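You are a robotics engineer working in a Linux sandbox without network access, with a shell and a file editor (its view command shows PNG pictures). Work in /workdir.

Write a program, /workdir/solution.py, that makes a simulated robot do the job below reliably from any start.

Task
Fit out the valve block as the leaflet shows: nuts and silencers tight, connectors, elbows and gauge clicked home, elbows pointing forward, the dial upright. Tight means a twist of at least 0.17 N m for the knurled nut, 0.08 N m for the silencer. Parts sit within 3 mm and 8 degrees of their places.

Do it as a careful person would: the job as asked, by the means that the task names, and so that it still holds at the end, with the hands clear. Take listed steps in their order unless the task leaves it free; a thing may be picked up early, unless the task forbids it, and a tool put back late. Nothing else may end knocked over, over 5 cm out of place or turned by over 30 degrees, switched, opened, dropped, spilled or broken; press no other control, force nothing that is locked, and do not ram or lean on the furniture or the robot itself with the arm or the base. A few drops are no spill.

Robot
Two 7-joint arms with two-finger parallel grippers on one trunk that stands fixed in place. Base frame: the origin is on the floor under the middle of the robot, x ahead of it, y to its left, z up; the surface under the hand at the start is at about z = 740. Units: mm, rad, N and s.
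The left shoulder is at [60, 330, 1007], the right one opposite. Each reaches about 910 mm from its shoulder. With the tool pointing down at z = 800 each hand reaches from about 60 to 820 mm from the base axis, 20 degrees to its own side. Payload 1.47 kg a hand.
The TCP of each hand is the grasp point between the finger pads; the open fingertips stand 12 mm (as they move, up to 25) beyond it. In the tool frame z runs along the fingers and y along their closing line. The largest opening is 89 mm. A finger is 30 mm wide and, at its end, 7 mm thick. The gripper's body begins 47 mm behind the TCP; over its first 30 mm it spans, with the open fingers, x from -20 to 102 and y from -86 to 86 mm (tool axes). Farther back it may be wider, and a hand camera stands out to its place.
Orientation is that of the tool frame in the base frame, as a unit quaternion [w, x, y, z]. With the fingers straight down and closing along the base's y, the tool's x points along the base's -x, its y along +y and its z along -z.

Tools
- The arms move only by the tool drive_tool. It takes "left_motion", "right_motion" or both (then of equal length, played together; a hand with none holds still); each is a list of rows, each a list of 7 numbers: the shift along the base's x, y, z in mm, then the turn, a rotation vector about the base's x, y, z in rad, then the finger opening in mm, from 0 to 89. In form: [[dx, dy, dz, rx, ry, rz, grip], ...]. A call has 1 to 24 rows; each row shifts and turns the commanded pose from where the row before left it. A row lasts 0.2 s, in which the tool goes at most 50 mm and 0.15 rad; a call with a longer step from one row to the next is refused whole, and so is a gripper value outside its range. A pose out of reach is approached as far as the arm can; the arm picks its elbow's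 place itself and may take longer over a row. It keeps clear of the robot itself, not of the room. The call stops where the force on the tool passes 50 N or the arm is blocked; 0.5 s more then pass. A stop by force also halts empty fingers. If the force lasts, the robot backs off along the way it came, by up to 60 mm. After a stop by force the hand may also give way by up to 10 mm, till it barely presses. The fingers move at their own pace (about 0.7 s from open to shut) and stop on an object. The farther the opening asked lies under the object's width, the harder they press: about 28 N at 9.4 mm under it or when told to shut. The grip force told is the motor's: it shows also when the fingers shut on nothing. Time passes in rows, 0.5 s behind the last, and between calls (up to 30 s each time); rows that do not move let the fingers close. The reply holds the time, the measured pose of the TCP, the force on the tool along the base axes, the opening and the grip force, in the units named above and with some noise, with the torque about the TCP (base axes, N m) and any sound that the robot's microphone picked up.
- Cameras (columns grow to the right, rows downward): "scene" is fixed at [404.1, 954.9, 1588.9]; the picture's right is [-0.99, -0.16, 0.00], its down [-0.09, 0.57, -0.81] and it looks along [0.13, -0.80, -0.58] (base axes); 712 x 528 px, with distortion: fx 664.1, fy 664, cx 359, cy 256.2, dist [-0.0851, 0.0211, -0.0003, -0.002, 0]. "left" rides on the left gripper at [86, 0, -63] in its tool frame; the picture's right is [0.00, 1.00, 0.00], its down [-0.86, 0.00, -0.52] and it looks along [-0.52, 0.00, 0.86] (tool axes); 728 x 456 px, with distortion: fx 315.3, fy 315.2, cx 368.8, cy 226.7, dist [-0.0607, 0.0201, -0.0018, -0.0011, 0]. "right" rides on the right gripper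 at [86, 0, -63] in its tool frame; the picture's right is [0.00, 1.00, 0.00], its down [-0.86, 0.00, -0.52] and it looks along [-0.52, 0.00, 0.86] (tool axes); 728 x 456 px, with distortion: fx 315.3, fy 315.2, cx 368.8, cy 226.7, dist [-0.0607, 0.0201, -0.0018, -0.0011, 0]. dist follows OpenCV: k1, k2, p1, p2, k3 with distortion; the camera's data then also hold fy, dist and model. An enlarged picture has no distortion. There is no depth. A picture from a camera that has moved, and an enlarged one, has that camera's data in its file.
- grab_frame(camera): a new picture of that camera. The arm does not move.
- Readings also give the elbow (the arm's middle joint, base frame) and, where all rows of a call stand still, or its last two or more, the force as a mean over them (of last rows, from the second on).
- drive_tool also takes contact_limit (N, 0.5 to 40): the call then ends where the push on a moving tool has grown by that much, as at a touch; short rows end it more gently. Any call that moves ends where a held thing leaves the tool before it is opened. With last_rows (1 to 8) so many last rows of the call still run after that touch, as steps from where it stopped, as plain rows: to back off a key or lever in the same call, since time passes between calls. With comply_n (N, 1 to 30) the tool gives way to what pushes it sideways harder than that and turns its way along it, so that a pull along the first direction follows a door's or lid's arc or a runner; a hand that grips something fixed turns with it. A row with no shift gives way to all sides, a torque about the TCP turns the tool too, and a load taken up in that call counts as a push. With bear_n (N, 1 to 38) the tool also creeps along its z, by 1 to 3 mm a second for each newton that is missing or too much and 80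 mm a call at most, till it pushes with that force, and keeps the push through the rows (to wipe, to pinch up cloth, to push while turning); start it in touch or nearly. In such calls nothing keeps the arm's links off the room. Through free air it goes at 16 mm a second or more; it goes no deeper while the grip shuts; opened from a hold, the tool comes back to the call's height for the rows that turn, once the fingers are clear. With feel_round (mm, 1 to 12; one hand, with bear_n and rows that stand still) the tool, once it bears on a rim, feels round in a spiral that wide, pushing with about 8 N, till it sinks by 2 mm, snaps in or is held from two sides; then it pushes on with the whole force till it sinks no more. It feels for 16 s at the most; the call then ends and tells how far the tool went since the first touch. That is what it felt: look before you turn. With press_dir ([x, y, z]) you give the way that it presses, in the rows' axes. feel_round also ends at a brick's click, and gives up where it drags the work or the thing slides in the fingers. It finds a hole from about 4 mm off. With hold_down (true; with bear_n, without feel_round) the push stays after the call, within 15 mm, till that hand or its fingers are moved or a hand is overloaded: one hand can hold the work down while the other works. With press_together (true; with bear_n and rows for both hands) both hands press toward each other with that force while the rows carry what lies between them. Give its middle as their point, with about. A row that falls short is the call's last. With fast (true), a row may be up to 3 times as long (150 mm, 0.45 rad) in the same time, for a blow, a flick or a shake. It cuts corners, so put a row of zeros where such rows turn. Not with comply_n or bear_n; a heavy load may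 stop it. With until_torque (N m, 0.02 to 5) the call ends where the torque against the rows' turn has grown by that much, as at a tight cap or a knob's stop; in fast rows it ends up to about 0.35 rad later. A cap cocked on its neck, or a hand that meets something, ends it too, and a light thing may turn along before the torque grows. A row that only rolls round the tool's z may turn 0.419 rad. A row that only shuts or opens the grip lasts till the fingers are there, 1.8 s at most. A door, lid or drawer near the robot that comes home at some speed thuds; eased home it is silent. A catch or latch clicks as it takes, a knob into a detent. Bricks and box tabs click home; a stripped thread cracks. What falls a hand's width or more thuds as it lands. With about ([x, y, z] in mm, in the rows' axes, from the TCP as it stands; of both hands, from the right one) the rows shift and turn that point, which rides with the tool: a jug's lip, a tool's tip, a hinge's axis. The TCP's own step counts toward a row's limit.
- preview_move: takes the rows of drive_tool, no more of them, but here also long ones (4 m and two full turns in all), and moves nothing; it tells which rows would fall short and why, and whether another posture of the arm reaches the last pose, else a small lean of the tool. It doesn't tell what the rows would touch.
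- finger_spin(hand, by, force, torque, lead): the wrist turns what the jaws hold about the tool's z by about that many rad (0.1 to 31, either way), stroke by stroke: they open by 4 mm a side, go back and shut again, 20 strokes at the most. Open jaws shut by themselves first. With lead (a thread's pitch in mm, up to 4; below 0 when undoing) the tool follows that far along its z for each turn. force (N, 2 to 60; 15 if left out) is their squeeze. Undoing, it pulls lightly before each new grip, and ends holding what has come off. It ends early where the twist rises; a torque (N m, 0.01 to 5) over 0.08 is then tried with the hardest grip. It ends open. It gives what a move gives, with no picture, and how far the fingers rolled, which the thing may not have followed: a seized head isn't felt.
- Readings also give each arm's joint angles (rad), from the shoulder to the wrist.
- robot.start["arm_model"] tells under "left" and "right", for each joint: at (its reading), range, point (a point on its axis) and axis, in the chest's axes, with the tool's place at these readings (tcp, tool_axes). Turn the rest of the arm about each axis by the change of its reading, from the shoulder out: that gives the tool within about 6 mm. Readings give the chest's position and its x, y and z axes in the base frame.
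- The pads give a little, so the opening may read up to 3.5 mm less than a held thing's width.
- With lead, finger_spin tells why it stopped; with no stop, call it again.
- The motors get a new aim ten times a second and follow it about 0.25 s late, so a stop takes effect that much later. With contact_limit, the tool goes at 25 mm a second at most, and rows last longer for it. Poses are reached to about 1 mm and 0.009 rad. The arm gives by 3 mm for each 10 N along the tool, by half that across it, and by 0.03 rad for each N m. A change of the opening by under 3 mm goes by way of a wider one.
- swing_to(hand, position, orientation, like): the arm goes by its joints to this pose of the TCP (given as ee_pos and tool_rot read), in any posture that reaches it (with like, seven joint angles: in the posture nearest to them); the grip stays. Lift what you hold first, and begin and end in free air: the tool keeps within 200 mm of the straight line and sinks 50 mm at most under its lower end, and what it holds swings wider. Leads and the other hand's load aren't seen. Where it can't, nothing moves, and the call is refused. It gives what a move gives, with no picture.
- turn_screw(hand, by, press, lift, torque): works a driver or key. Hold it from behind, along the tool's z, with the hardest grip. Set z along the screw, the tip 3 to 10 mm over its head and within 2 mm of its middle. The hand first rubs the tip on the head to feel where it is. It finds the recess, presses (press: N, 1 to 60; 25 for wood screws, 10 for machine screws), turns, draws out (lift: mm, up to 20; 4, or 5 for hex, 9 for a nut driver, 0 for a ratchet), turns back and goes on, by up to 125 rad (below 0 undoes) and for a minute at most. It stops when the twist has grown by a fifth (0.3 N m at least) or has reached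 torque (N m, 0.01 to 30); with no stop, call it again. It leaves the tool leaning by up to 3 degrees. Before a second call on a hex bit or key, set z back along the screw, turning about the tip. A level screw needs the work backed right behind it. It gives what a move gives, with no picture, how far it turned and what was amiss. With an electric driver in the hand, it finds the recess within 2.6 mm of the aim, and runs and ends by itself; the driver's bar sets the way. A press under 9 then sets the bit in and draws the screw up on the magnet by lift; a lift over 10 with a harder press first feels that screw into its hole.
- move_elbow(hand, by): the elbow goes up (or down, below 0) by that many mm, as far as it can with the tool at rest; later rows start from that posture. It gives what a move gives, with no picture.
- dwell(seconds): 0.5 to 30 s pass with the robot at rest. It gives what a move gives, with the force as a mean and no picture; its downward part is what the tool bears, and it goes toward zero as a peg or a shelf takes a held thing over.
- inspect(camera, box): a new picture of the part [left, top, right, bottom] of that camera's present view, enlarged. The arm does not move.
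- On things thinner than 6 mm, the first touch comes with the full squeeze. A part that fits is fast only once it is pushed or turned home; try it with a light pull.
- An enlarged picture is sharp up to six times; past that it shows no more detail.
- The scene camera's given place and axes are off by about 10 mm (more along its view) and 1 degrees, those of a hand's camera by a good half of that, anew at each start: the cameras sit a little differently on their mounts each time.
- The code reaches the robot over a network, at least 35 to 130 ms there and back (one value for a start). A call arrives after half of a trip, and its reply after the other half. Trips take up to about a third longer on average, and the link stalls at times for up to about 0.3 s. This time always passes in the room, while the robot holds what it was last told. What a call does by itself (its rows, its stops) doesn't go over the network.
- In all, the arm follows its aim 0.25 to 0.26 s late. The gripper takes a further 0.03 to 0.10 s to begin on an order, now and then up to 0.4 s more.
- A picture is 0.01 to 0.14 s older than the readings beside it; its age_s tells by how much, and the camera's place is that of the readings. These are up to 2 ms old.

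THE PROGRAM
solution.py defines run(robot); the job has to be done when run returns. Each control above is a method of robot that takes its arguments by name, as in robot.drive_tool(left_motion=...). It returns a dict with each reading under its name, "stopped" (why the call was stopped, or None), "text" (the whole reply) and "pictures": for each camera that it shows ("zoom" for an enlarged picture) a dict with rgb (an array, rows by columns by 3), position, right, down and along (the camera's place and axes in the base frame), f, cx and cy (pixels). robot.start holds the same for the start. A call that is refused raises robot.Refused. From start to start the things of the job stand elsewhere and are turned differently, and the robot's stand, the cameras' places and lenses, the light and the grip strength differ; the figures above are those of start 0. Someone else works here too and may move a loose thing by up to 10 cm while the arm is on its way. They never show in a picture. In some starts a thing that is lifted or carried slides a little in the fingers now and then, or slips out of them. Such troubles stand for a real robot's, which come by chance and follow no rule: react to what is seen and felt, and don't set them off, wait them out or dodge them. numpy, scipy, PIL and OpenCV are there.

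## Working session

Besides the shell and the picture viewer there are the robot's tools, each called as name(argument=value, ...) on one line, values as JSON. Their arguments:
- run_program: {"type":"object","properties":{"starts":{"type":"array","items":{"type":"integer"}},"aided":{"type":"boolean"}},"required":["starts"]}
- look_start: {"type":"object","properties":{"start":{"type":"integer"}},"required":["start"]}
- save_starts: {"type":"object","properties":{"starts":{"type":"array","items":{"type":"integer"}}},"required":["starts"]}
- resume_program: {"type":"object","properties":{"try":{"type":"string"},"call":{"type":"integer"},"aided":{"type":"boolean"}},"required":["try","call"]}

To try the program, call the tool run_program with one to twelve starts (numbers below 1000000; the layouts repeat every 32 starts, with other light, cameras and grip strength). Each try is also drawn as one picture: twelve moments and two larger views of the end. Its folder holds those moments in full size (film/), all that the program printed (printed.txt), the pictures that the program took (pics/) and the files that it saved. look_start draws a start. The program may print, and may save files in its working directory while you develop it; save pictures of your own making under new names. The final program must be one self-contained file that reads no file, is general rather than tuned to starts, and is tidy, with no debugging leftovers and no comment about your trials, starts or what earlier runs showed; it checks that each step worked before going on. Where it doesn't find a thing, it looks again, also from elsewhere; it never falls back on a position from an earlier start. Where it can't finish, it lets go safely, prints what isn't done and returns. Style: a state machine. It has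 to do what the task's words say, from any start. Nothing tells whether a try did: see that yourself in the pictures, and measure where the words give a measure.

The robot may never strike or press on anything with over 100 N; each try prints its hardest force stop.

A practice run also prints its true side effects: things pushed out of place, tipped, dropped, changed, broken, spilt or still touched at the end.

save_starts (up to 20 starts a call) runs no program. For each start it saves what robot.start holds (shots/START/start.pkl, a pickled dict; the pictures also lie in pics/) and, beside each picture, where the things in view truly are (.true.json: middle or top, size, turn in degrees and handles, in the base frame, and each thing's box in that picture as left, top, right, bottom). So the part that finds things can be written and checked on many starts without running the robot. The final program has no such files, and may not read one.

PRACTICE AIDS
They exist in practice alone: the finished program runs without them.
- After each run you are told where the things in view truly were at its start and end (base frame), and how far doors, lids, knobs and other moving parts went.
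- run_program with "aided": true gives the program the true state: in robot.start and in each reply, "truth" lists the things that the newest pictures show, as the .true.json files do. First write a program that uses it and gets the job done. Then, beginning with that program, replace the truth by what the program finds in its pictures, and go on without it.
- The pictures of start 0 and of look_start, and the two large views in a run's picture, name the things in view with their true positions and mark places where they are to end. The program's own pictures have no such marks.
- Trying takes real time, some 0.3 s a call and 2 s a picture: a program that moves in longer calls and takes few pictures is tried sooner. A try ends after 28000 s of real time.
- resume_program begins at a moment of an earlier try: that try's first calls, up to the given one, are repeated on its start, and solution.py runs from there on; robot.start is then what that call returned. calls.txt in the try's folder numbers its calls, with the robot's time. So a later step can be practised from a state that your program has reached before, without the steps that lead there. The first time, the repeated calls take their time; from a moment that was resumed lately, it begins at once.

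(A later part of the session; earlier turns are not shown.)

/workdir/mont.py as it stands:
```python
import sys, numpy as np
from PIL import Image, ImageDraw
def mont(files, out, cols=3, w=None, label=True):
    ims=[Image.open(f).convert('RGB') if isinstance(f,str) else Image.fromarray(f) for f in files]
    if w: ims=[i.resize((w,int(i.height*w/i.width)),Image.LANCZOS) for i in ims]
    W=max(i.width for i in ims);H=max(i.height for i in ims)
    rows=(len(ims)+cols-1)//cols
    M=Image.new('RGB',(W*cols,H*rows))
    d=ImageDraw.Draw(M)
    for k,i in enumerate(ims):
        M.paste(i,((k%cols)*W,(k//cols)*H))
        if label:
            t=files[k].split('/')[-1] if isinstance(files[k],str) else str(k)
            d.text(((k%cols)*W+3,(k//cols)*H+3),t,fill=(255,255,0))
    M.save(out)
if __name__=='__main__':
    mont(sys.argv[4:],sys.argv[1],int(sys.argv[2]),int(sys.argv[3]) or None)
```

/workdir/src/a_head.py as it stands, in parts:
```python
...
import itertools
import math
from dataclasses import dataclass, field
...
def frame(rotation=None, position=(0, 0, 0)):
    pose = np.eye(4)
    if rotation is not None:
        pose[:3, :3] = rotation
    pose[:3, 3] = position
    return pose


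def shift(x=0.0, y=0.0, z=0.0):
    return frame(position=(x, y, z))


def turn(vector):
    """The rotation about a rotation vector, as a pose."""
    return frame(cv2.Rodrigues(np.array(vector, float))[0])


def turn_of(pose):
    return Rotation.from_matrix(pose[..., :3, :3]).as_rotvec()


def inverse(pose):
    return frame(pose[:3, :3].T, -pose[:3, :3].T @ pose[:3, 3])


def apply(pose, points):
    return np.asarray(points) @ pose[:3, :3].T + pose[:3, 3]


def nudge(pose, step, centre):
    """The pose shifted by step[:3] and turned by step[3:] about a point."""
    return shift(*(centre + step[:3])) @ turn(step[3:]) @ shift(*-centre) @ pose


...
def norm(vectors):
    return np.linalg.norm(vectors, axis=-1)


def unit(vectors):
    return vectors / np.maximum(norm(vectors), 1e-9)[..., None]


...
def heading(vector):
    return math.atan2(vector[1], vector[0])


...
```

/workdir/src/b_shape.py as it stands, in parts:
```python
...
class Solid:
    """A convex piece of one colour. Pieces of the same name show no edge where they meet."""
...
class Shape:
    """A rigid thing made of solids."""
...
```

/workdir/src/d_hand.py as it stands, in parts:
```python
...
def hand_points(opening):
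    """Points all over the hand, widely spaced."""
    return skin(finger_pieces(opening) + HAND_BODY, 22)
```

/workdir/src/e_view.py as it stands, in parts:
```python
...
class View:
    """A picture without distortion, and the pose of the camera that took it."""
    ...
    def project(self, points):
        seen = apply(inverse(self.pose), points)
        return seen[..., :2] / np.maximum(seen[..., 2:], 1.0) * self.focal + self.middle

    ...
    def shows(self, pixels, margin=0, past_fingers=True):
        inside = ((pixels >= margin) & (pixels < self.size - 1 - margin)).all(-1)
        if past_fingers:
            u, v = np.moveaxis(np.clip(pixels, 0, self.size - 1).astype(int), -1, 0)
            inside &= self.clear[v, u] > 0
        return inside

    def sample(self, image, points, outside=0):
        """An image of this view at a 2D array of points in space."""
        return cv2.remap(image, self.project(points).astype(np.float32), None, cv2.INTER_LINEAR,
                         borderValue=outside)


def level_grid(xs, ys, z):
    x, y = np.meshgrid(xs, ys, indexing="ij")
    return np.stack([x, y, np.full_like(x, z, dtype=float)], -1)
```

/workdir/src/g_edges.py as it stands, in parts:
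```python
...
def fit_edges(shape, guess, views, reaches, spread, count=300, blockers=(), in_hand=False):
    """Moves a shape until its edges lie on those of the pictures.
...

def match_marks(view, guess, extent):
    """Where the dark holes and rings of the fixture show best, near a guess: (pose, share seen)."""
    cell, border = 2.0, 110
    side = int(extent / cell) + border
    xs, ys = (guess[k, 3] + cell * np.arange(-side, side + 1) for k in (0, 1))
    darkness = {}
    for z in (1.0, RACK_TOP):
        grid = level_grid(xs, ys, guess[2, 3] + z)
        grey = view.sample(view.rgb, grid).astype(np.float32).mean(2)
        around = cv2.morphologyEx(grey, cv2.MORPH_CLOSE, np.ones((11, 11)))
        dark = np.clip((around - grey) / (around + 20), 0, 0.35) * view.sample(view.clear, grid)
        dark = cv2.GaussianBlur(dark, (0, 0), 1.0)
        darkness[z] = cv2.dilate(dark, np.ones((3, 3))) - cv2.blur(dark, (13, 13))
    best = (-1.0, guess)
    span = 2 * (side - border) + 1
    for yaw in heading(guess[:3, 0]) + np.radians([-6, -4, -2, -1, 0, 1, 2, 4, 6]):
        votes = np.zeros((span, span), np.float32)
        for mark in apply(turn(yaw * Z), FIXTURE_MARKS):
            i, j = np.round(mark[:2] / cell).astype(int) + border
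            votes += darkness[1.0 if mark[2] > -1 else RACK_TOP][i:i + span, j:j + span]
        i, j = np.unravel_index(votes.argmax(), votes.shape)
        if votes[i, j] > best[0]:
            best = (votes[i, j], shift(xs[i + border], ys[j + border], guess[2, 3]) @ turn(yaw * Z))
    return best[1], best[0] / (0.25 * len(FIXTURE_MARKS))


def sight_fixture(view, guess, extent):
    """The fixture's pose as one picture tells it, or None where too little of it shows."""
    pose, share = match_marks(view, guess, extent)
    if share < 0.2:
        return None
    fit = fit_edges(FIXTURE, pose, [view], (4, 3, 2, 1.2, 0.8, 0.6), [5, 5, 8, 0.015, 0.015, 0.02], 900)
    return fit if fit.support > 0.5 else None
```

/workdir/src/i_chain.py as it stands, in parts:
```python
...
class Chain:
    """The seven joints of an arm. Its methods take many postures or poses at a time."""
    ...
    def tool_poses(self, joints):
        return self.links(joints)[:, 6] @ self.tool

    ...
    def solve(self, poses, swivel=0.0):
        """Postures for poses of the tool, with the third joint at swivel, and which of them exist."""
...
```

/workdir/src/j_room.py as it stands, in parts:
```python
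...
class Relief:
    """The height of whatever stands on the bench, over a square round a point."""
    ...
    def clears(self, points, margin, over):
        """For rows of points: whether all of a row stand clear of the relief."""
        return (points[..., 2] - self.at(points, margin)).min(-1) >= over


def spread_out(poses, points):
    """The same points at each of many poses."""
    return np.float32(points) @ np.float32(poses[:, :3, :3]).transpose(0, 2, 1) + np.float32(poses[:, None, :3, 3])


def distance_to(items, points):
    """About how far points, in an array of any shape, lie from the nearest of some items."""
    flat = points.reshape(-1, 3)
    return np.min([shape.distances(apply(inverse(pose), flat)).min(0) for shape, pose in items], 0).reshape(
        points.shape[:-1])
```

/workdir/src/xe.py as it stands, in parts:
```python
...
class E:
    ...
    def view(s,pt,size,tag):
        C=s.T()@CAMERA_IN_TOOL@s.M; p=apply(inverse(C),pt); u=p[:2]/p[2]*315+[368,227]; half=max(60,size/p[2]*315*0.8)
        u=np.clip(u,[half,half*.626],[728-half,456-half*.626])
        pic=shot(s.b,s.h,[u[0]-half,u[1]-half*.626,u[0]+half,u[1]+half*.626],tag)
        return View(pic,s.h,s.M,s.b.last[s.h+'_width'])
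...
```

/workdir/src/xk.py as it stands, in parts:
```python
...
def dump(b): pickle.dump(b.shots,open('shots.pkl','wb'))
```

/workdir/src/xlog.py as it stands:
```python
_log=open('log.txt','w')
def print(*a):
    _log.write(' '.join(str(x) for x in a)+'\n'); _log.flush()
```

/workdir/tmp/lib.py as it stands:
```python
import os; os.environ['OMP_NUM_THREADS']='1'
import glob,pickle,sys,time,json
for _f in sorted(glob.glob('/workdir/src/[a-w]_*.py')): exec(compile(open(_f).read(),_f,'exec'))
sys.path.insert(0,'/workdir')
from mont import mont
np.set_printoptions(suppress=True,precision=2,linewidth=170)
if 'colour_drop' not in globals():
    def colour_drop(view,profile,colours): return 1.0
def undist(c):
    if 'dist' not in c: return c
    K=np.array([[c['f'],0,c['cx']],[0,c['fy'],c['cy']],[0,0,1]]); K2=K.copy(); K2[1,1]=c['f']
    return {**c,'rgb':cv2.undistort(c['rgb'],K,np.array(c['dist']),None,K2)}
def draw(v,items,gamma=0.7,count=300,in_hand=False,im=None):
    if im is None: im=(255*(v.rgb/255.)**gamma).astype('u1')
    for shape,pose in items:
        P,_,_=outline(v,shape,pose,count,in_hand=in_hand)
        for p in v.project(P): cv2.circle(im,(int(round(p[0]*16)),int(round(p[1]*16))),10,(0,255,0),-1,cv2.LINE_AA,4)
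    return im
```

```bash
cd /workdir; cat > src/k_arm.py <<'E'
# ---------------------------------------------------------------------------------- the arms

class Setback(Exception):
    """A step did not work out, and the state machine has to take stock."""


class Arm:
    """One arm: what it last reported, what it was last told, and its plain moves."""

    def __init__(self, robot, hand):
        self.robot, self.hand = robot, hand
        start = robot.start
        self.chain = Chain(start["arm_model"][hand], frame(np.array(start["chest axes"]).T, start["chest position"]))
        self.lens = start["pictures"][hand]
        self.mount = np.eye(4)
        self.heard = ""
        self.note(start)
        self.aim, self.grip = self.pose, WIDEST

    def note(self, reply):
        """Takes in a reply. Gives why the call was stopped, or None."""
        w, x, y, z = reply[self.hand + "_tool_rot"]
        self.pose = frame(Rotation.from_quat([x, y, z, w]).as_matrix(), reply[self.hand + "_ee_pos"])
        self.joints = np.array(reply[self.hand + "_joint angles"])
        self.opening = reply[self.hand + "_width"]
        self.force = np.array(reply[self.hand + "_contact_force"])
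        self.torque = np.array(reply[self.hand + "_ft_torque"])
        self.heard += " ".join(re.findall(r"heard: .*", reply.get("text", "")))
        return reply.get("stopped")

    def rows(self, steps, **options):
        """Plays rows of a shift and a turn, with the grip as last set."""
        motion = [[*map(float, step), float(self.grip)] for step in steps]
        stopped = self.note(self.robot.drive_tool(**{self.hand + "_motion": motion}, **options))
        if stopped or "bear_n" in options:
            self.aim = self.pose
        else:
            for step in steps:
                self.aim = nudge(self.aim, np.asarray(step, float), self.aim[:3, 3])
        return stopped

    def rest(self, count, **options):
        return self.rows(np.zeros((count, 6)), **options)

    def set_grip(self, opening):
        self.grip = min(opening, WIDEST)
        return self.rest(1)

    def drive(self, pose, stride, **options):
        """Goes straight to a pose in rows no longer than stride."""
        way = np.concatenate([pose[:3, 3] - self.aim[:3, 3], turn_of(pose @ inverse(self.aim))])
        count = int(max(norm(way[:3]) / stride, norm(way[3:]) / 0.1)) + 1
        for done in range(0, count, 24):
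            stopped = self.rows([way / count] * min(24, count - done), **options)
            if stopped:
                return stopped
        return None

    def swing(self, pose, joints):
        x, y, z, w = Rotation.from_matrix(pose[:3, :3]).as_quat().tolist()
        try:
            stopped = self.note(self.robot.swing_to(hand=self.hand, position=pose[:3, 3].tolist(),
                                                    orientation=[w, x, y, z], like=joints.tolist()))
        except self.robot.Refused as refusal:
            raise Setback(f"the {self.hand} arm cannot go there: {refusal}") from refusal
        self.aim = self.pose if stopped else pose
        if stopped:
            raise Setback(f"the {self.hand} arm was stopped: {stopped}")

    def picture(self, target, span):
        """An enlarged picture, about span mm high, round a point."""
        size = np.array(self.lens["rgb"].shape[1::-1])
        seen = apply(inverse(self.pose @ CAMERA_IN_TOOL @ self.mount), target)
        half = size * np.clip(span * self.lens["f"] / seen[2] / size[1], 1 / 6, 1) / 2
        middle = np.clip(seen[:2] / seen[2] * self.lens["f"] + (self.lens["cx"], self.lens["cy"]), half, size - half)
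        reply = self.robot.inspect(camera=self.hand, box=[*(middle - half).tolist(), *(middle + half).tolist()])
        return View(reply["pictures"]["zoom"], self.hand, self.mount, self.opening)

    def first_picture(self):
        """The start picture, rid of its distortion."""
        f, cx, cy = (self.lens[key] for key in ("f", "cx", "cy"))
        matrix = np.array([[f, 0, cx], [0, f, cy], [0, 0, 1]], float)
        rgb = cv2.undistort(self.lens["rgb"], matrix, np.array(self.lens.get("dist", np.zeros(5)), float))
        return View({**self.lens, "rgb": rgb}, self.hand, self.mount, self.opening)


E
sed -i 's/^import math/import math\nimport re/' src/a_head.py
cat > src/m_pilot.py <<'E'
# ---------------------------------------------------------------------------- getting around

TRAVEL_Z = BENCH_Z + 175
SWIVELS = (0.0, 0.35, -0.35, 0.7)


def viewing_poses(target, distances):
    """Poses of the tool, from all sides, at which its camera has a point in view."""
    poses = []
    for yaw, lean in itertools.product(np.arange(12) * math.pi / 6 - 0.15, (0, 0.27, 0.54)):
        tool = turn(yaw * Z) @ turn(-lean * Y) @ DOWN
        camera = tool @ CAMERA_IN_TOOL
        for below, distance in itertools.product((-0.25, 0, 0.25), distances):
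            line = camera[:3, :3] @ (0, math.sin(below), math.cos(below))
            poses.append(shift(*(target - distance * line - camera[:3, 3])) @ tool)
    return np.array(poses)


class Pilot:
    """Takes the arms from place to place without touching anything."""

    def __init__(self, robot, world):
        self.world = world
        self.arms = {hand: Arm(robot, hand) for hand in ("right", "left")}

    def arm_room(self, arm, joints):
        """How far the arm's links stay from the wall, the leaflet and what is on the bench."""
        balls = arm.chain.balls(joints)
        gaps = np.minimum(distance_to(self.world.tall(), balls), balls[..., 2] - BENCH_Z - 90) - ARM_BALLS[:, 4]
        camera = spread_out(arm.chain.tool_poses(joints), [(90, 0, -77)])
        own = norm(balls[:, :12] - camera) - ARM_BALLS[:12, 4] - 35
        return np.minimum(gaps.min(1), own.min(1))

    def postures(self, arm, poses):
        """Postures for poses of the tool, and which of them the arm can take clear of the room."""
        joints, found = np.zeros((len(poses), 7)), np.zeros(len(poses), bool)
        open_cases = np.arange(len(poses))
        for swivel in SWIVELS:
            if len(open_cases):
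                joints[open_cases], reached = arm.chain.solve(poses[open_cases], swivel)
                found[open_cases] = reached & (self.arm_room(arm, joints[open_cases]) > 14)
                open_cases = open_cases[reached & ~found[open_cases]]
        return joints, found

    def in_free_air(self, poses, opening, load=None):
        """At which poses the hand, and the points of its load, have room to spare all round."""
        points = hand_points(round(opening))
        points = spread_out(poses, points if load is None else np.vstack([points, load]))
        return self.world.overview().clears(points, 12, 12) & (distance_to(self.world.tall(), points).min(1) > 6)

    def way_is_free(self, arm, start, end, load):
        joints = np.linspace(start, end, int(np.abs(end - start).max() / 0.04) + 3)[1:]
        return (self.arm_room(arm, joints) > min(8, self.arm_room(arm, start[None])[0] - 1)).all() and \
            self.in_free_air(arm.chain.tool_poses(joints), arm.opening, load).all()

    def lifted(self, arm, pose):
        """Stops above a pose, as (pose, joints): straight up as far as the arm reaches, or drawn in."""
        inward = unit((arm.chain.shoulder - pose[:3, 3]) * (1, 1, 0))
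        height = max(TRAVEL_Z - pose[2, 3], 30)
        poses = np.array([shift(*(inward * back + Z * height * share)) @ pose
                          for back, share in ((0, 1), (0, 0.6), (40, 1), (40, 0.6), (90, 1))])
        joints, found = self.postures(arm, poses)
        return list(zip(poses[found], joints[found]))[:2]

    def route(self, arm, pose, joints, load):
        """The stops of a free way to a pose, or None."""
        side = np.sign(arm.chain.shoulder[1])
        hubs = np.array([shift(360, 230 * side, 1010) @ turn(1.57 * side * k * Z) @ DOWN for k in (1, 2, 3)])
        hubs = list(zip(hubs, self.postures(arm, hubs)[0]))
        ups, downs = self.lifted(arm, arm.pose), self.lifted(arm, pose)
        stops = [(arm.pose, arm.joints), *ups, *hubs, *downs, (pose, joints)]
        ways = {0: []}
        for _ in range(4):
            for start, end in itertools.product(list(ways), range(len(stops) - 1, 0, -1)):
                if end not in ways and self.way_is_free(arm, stops[start][1], stops[end][1], load):
                    ways[end] = ways[start] + [stops[end]]
                    if end == len(stops) - 1:
                        return ways[end]
        return None

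    def travel(self, arm, pose, load=None):
        """Brings the tool from free air to a pose in free air."""
        for other in self.arms.values():
            if other is not arm:
                self.park(other)
        self.follow_route(arm, pose, load)

    def follow_route(self, arm, pose, load=None):
        joints, found = self.postures(arm, pose[None])
        stops = self.route(arm, pose, joints[0], load) if found[0] else None
        if stops is None:
            raise Setback(f"no free way for the {arm.hand} arm")
        for stop in stops:
            arm.swing(*stop)

    def park(self, arm):
        side = np.sign(arm.chain.shoulder[1])
        place = shift(300, 400, 1080) if side > 0 else shift(290, -350, 1080)
        if norm(arm.aim[:3, 3] - place[:3, 3]) > 10:
            self.follow_route(arm, place @ turn(side * 0.8 * Z) @ DOWN)

    def glide(self, arm, pose, within=9.0):
        """A short, exact move by the joints, repeated until the tool stands within a tolerance."""
        joints, found = self.postures(arm, pose[None])
        if not found[0] or np.abs(joints[0] - arm.joints).max() > 1.2:
            raise Setback(f"the {arm.hand} arm does not reach")
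        for _ in range(4):
            arm.swing(pose, joints[0])
            if norm((arm.pose - pose)[:2, 3]) < within:
                break

    def look(self, arm, target, span, distances, cost):
        """A picture of a point from the reachable place that costs least. None if there is none."""
        poses = viewing_poses(target, distances)
        joints, found = self.postures(arm, poses)
        found[found] = self.in_free_air(poses[found], arm.opening)
        costs = cost(poses @ CAMERA_IN_TOOL) + 0.1 * norm(joints - arm.joints)
        for k in sorted(np.flatnonzero(found), key=costs.__getitem__)[:3]:
            try:
                self.travel(arm, poses[k])
            except Setback:
                continue
            return arm.picture(target, span)
        return None


E
python3 - <<'E'
s=open('/workdir/src/g_edges.py').read()
a=s.index('def match_marks'); 
s=s[:a]+'''def match_marks(view, guess, extent):
    """The likeliest poses of the fixture near a guess, by its dark holes and rings."""
    cell, border = 2.0, 110
    side = int(extent / cell) + border
    xs, ys = (guess[k, 3] + cell * np.arange(-side, side + 1) for k in (0, 1))
    darkness = {}
    for z in (1.0, RACK_TOP):
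        grid = level_grid(xs, ys, guess[2, 3] + z)
        grey = view.sample(view.rgb, grid).astype(np.float32).mean(2)
        around = cv2.morphologyEx(grey, cv2.MORPH_CLOSE, np.ones((11, 11)))
        dark = np.clip((around - grey) / (around + 20), 0, 0.35) * view.sample(view.clear, grid)
        dark = cv2.GaussianBlur(dark, (0, 0), 1.0)
        darkness[z] = cv2.dilate(dark, np.ones((3, 3))) - cv2.blur(dark, (13, 13))
    span = 2 * (side - border) + 1
    yaws = heading(guess[:3, 0]) + np.radians([-6, -4, -2, -1, 0, 1, 2, 4, 6])
    votes = np.zeros((len(yaws), span, span), np.float32)
    for layer, yaw in zip(votes, yaws):
        for mark in apply(turn(yaw * Z), FIXTURE_MARKS):
            i, j = np.round(mark[:2] / cell).astype(int) + border
            layer += darkness[1.0 if mark[2] > -1 else RACK_TOP][i:i + span, j:j + span]
    poses = []
    for _ in range(3):
        k, i, j = np.unravel_index(votes.argmax(), votes.shape)
        poses.append(shift(xs[i + border], ys[j + border], guess[2, 3]) @ turn(yaws[k] * Z))
        votes[:, max(i - 6, 0):i + 7, max(j - 6, 0):j + 7] = -9
    return poses


def sight_fixture(view, guess, extent):
    """The fixture's pose as one picture tells it, or None where too little of it shows."""
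    fits = []
    for pose in match_marks(view, guess, extent):
        if view.shows(view.project(apply(pose, FIXTURE_MARKS))).sum() >= 7:
            fits.append(fit_edges(FIXTURE, pose, [view], (5, 4, 3, 2, 1.2, 0.8, 0.6), [6, 6, 8, 0.015, 0.015, 0.02], 900))
            if fits[-1].support > 0.85:
                break
    return max((fit for fit in fits if fit.support > 0.72), key=lambda fit: fit.support, default=None)


'''
open('/workdir/src/g_edges.py','w').write(s)
E
cat > src/xs.py <<'E'
exec(open('/workdir/tmp/lib.py').read())
exec(open('/workdir/src/xlog.py').read())
ROOM=Shape([Solid(box((-900,600),(-500,-405),(-30,900)),None),Solid(box((-680,-560),(-410,-385),(340,470)),None)])
LEAF=Shape([Solid([(x,y,z) for y in (-300,900) for x,z in ((100,-30),(260,270),(500,270),(500,-30))],None)])
LOW=Shape([Solid(box((-280,300),(-405,800),(-30,45)),None)])
class W0:
    fixture=shift(570,-140,770)
    def tall(s): return [(ROOM,s.fixture),(LEAF,s.fixture)]
    def overview(s): return Relief([(LOW,s.fixture)],s.fixture[:3,3],700,8.,740)
def run(robot):
    w=W0(); p=Pilot(robot,w); rec=[]
    fits=[sight_fixture(a.first_picture(),w.fixture,200) for a in p.arms.values()]
    w.fixture=max((f for f in fits if f),key=lambda f:f.support).pose
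    w.fixture=shift(*w.fixture[:2,3],770)@turn(heading(w.fixture[:3,0])*Z)
    print([f and (f.pose[:3,3],f.support) for f in fits])
    def keep(v,tag):
        print(tag,v and (apply(inverse(w.fixture),v.eye),v.pose[:3,2],v.focal,v.size),time.process_time())
        if v: rec.append(dict(tag=tag,hand=v.hand,opening=v.opening,pic=dict(rgb=v.rgb,f=v.focal,cx=v.middle[0],cy=v.middle[1],position=v.told[:3,3],right=v.told[:3,0],down=v.told[:3,1],along=v.told[:3,2])))
    for hand,ys,cy in (('right',(-290,-100),-20),('left',(100,300),60)):
        a=p.arms[hand]; side=1 if hand=='left' else -1
        for yaw,lean in ((0,0.5),(1.57,0.0),(3.14,0.3),(4.6,0.3)):
            tg=apply(w.fixture,(-65,cy,0)); want=turn(side*yaw*Z)@turn(-(0.54-lean)*Y)@DOWN@CAMERA_IN_TOOL
            keep(p.look(a,tg,280,(260,),lambda c:3*norm(turn_of(c@inverse(want)))+2*norm(np.cross(c[:,:3,2],unit(tg-c[:,:3,3])))),'cal')
        for k,y in enumerate(ys):
            for x in (-170,-30,110)[::1-2*k]:
                tg=apply(w.fixture,(x,y,-30))
                keep(p.look(a,tg,330,(300,),lambda c:3*norm(unit(c[:,:3,3]-tg)-Z)+np.abs(c[:,0,0])+2*norm(np.cross(c[:,:3,2],unit(tg-c[:,:3,3])))),'survey')
    pickle.dump((w.fixture,rec),open('survey.pkl','wb'))
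E
echo "exec(open('/workdir/src/xs.py').read())" > solution.py; echo "
_run=run
def run(robot): _run(robot)" >> solution.py
cat > tmp/a.py <<'E'
exec(open('tmp/lib.py').read())
for n in range(16):
    s=pickle.load(open(f'shots/{n}/start.pkl','rb'))
    t=time.time()
    out=[sight_fixture(View(undist(s['pictures'][h]),h,np.eye(4),89),shift(570,-140,770),200) for h in ('right','left')]
    print(n,[f and (f.pose[:3,3],round(float(f.support),2)) for f in out],time.time()-t)
E
python3 tmp/a.py
```

```text
0 [(array([ 661.08, -143.89,  774.01]), 0.95), (array([ 666.94, -135.19,  770.55]), 0.93)] 0.512380838394165
1 [(array([ 520.28, -142.2 ,  771.26]), 0.97), (array([ 509.09, -142.86,  781.28]), 0.77)] 1.041327953338623
2 [(array([478.35, -87.95, 763.63]), 0.9), (array([468.08, -91.08, 774.59]), 0.87)] 0.6268870830535889
3 [(array([672.28, -94.88, 772.16]), 0.98), (array([665.62, -94.  , 767.58]), 0.92)] 0.7107431888580322
4 [(array([ 678.95, -197.1 ,  767.51]), 0.9), (array([ 670.49, -193.28,  766.2 ]), 0.92)] 0.63905930519104
5 [(array([616.7 , -90.94, 776.71]), 0.97), (array([ 616.64, -101.57,  780.93]), 0.91)] 0.6430318355560303
6 [(array([ 518.89, -143.93,  773.6 ]), 0.92), (array([ 519.01, -135.05,  781.01]), 0.92)] 0.5382962226867676
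7 [(array([ 623.01, -182.59,  777.88]), 0.96), (array([ 615.39, -187.92,  769.74]), 0.93)] 0.45630478858947754
8 [(array([ 615.34, -187.17,  757.24]), 0.94), (array([ 621.37, -192.17,  766.77]), 0.91)] 0.4557836055755615
9 [(array([ 573.2, -149.3,  779.6]), 0.9), (array([ 559.91, -140.32,  770.87]), 0.87)] 0.49904346466064453
10 [(array([630.06, -88.69, 763.61]), 0.93), (array([623.1 , -87.2 , 771.13]), 0.87)] 0.4671950340270996
11 [(array([568.93, -90.57, 781.6 ]), 0.88), (array([572.66, -93.69, 767.11]), 0.82)] 0.7443232536315918
12 [(array([ 670.94, -135.26,  773.4 ]), 0.93), (array([ 665.6 , -137.71,  767.83]), 0.94)] 0.43515896797180176
13 [None, (array([ 617.49, -134.62,  761.83]), 0.82)] 1.0365614891052246
14 [(array([ 565.99, -138.82,  773.38]), 0.92), (array([ 556.74, -142.57,  776.36]), 0.88)] 0.4289896488189697
15 [(array([571.58, -86.58, 770.76]), 0.92), (array([572.2 , -80.73, 776.24]), 0.88)] 0.44083547592163086
```

run_program(starts=[2])

```text
start 2: the program ran to its end; ended at 48 s after 43 calls; force stops 0; side effects: none; picture: runs/012_start2/film.png
truly, at the start (base frame, mm): solenoid coil middle [451.0, 294.0, 757.0], turned -52.0 degrees; solenoid coil middle [575.0, 15.0, 757.0], turned 61.0 degrees; solenoid coil middle [681.0, 168.0, 757.0], turned 9.0 degrees; solenoid coil middle [250.0, 138.0, 757.0], turned -65.0 degrees; knurled nut middle [595.0, -290.0, 746.0], turned -83.0 degrees; coil connector middle [571.0, -332.0, 754.0], turned 82.0 degrees; blue elbow middle [243.0, -100.0, 747.0], turned 54.0 degrees; knurled nut middle [397.0, -74.0, 746.0], turned -56.0 degrees; coil connector middle [485.0, -363.0, 758.0], turned -96.0 degrees; red elbow middle [560.0, -87.0, 747.0], turned -22.0 degrees;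 knurled nut middle [386.0, -142.0, 746.0], turned 108.0 degrees; coil connector middle [353.0, -339.0, 758.0], turned -23.0 degrees; blue elbow middle [386.0, 150.0, 751.0], turned -61.0 degrees; knurled nut middle [242.0, -190.0, 746.0], turned 125.0 degrees; coil connector middle [543.0, -151.0, 754.0], turned 85.0 degrees; red elbow middle [402.0, -456.0, 750.0], turned 76.0 degrees
truly, at the end (base frame, mm): solenoid coil middle [451.0, 294.0, 757.0], turned -52.0 degrees; solenoid coil middle [575.0, 15.0, 757.0], turned 61.0 degrees; solenoid coil middle [681.0, 168.0, 757.0], turned 9.0 degrees; solenoid coil middle [250.0, 138.0, 757.0], turned -65.0 degrees; knurled nut middle [595.0, -290.0, 746.0], turned -83.0 degrees; coil connector middle [571.0, -332.0, 754.0], turned 82.0 degrees; blue elbow middle [243.0, -100.0, 747.0], turned 54.0 degrees; knurled nut middle [397.0, -74.0, 746.0], turned -56.0 degrees; coil connector middle [485.0, -363.0, 758.0], turned -96.0 degrees; red elbow middle [560.0, -87.0, 747.0], turned -22.0 degrees; knurled nut middle [386.0, -142.0, 746.0], turned 108.0 degrees; coil connector middle [353.0, -339.0, 758.0], turned -23.0 degrees; blue elbow middle [386.0, 150.0, 751.0], turned -61.0 degrees; knurled nut middle [242.0, -190.0, 746.0], turned 125.0 degrees; coil connector middle [543.0, -151.0, 754.0], turned 85.0 degrees; red elbow middle [402.0, -456.0, 750.0], turned 76.0 degrees
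```

```bash
cd /workdir; cat runs/012_start2/log.txt | sed 's/array//g; s/  */ /g'; cat > tmp/a.py <<'E'
exec(open('tmp/lib.py').read())
F,rec=pickle.load(open('runs/012_start2/survey.pkl','rb'))
mont([r['pic']['rgb'] for r in rec],'tmp/m.png',5,384)
E
python3 tmp/a.py
```

```text
[(([478.4 , -87.95, 763.58]), np.float32(0.9036923)), (([468.14, -91.11, 774.53]), np.float32(0.86367387))]
cal (([-198. , -0.55, 222.8 ]), ([ 0.51, -0.08, -0.86]), 402.3, ([728, 453])) 1.814261475
cal (([-29.78, 206.91, 122.2 ]), ([-0.13, -0.87, -0.47]), 402.6, ([728, 453])) 2.033545721
cal (([122. , -49.8, 178.4]), ([-0.72, 0.11, -0.68]), 401.8, ([728, 453])) 2.2254356
cal (([ 2.9 , -197.56, 179.1 ]), ([-0.26, 0.68, -0.69]), 402.8, ([728, 453])) 2.41226194
survey (([ -84.22, -303.48, 257.1 ]), ([-0.51, 0.07, -0.86]), 380.8, ([728, 453])) 2.681122105
survey (([ 55.78, -303.97, 257.3 ]), ([-0.51, 0.08, -0.86]), 380.8, ([728, 453])) 2.910624526
survey (([ -11.19, -192.93, 226.9 ]), ([ 0.41, -0.32, -0.86]), 392.7, ([728, 453])) 3.082293514
survey (([ 23.72, -87.7 , 257.8 ]), ([ 0.51, -0.08, -0.86]), 382.2, ([728, 453])) 3.268228521
survey (([-116.08, -87.32, 257.7 ]), ([ 0.51, -0.08, -0.86]), 381.7, ([728, 453])) 3.467675711
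survey (([-256.08, -87.53, 257.2 ]), ([ 0.51, -0.08, -0.86]), 381.3, ([728, 453])) 3.711469518
cal (([-198.34, 81.65, 222.2 ]), ([ 0.52, -0.08, -0.85]), 402.0, ([728, 453])) 3.945790567
cal (([ -99.44, -166.45, 122.2 ]), ([ 0.13, 0.87, -0.47]), 401.6, ([728, 453])) 4.114157381
cal (([121.86, 31.5 , 179.1 ]), ([-0.72, 0.11, -0.69]), 401.8, ([728, 453])) 4.293836389
cal (([-36.5 , 247.52, 178.4 ]), ([-0.1 , -0.72, -0.69]), 402.6, ([728, 453])) 4.46362328
survey (([-84.33, 86.42, 257. ]), ([-0.51, 0.07, -0.86]), 381.6, ([728, 453])) 4.601986748
survey (([ 56.88, 87.53, 255.8 ]), ([-0.51, 0.08, -0.85]), 380.1, ([728, 453])) 4.755664239
survey (([196.57, 86.85, 256.7 ]), ([-0.51, 0.08, -0.85]), 381.6, ([728, 453])) 4.922085462
survey (([196.08, 287.85, 256.5 ]), ([-0.51, 0.08, -0.86]), 380.8, ([728, 453])) 5.099566758
survey (([ 55.38, 286.84, 257.3 ]), ([-0.51, 0.08, -0.86]), 381.4, ([728, 453])) 5.265346217
survey (([-84.62, 286.32, 257. ]), ([-0.51, 0.08, -0.86]), 381.3, ([728, 453])) 5.367474066
```

View /workdir/tmp/m.png

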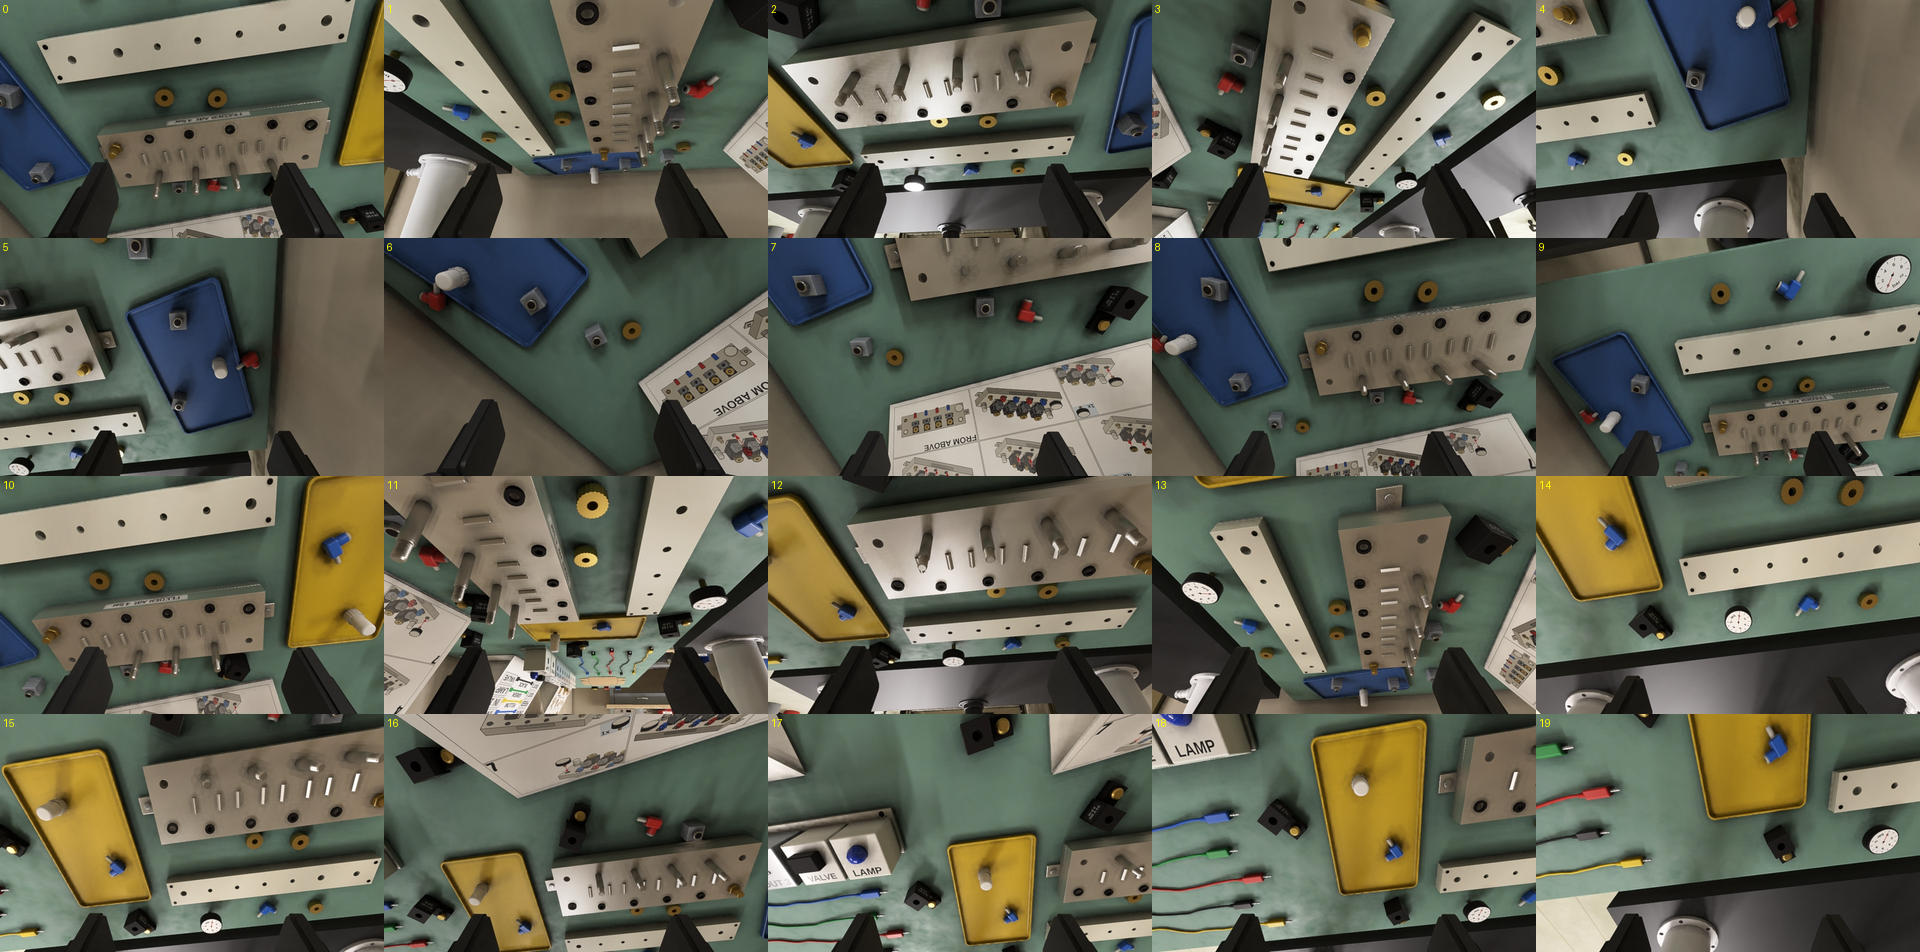

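```bash
cd /workdir; sed -i 's/turn(yaw \* Z) @ turn(-lean \* Y) @ DOWN/turn(yaw * Z) @ turn(lean * Y) @ DOWN/' src/m_pilot.py; sed -i 's/turn(-(0.54-lean)\*Y)/turn((0.54-lean)*Y)/' src/xs.py
```

```text
(no output)
```

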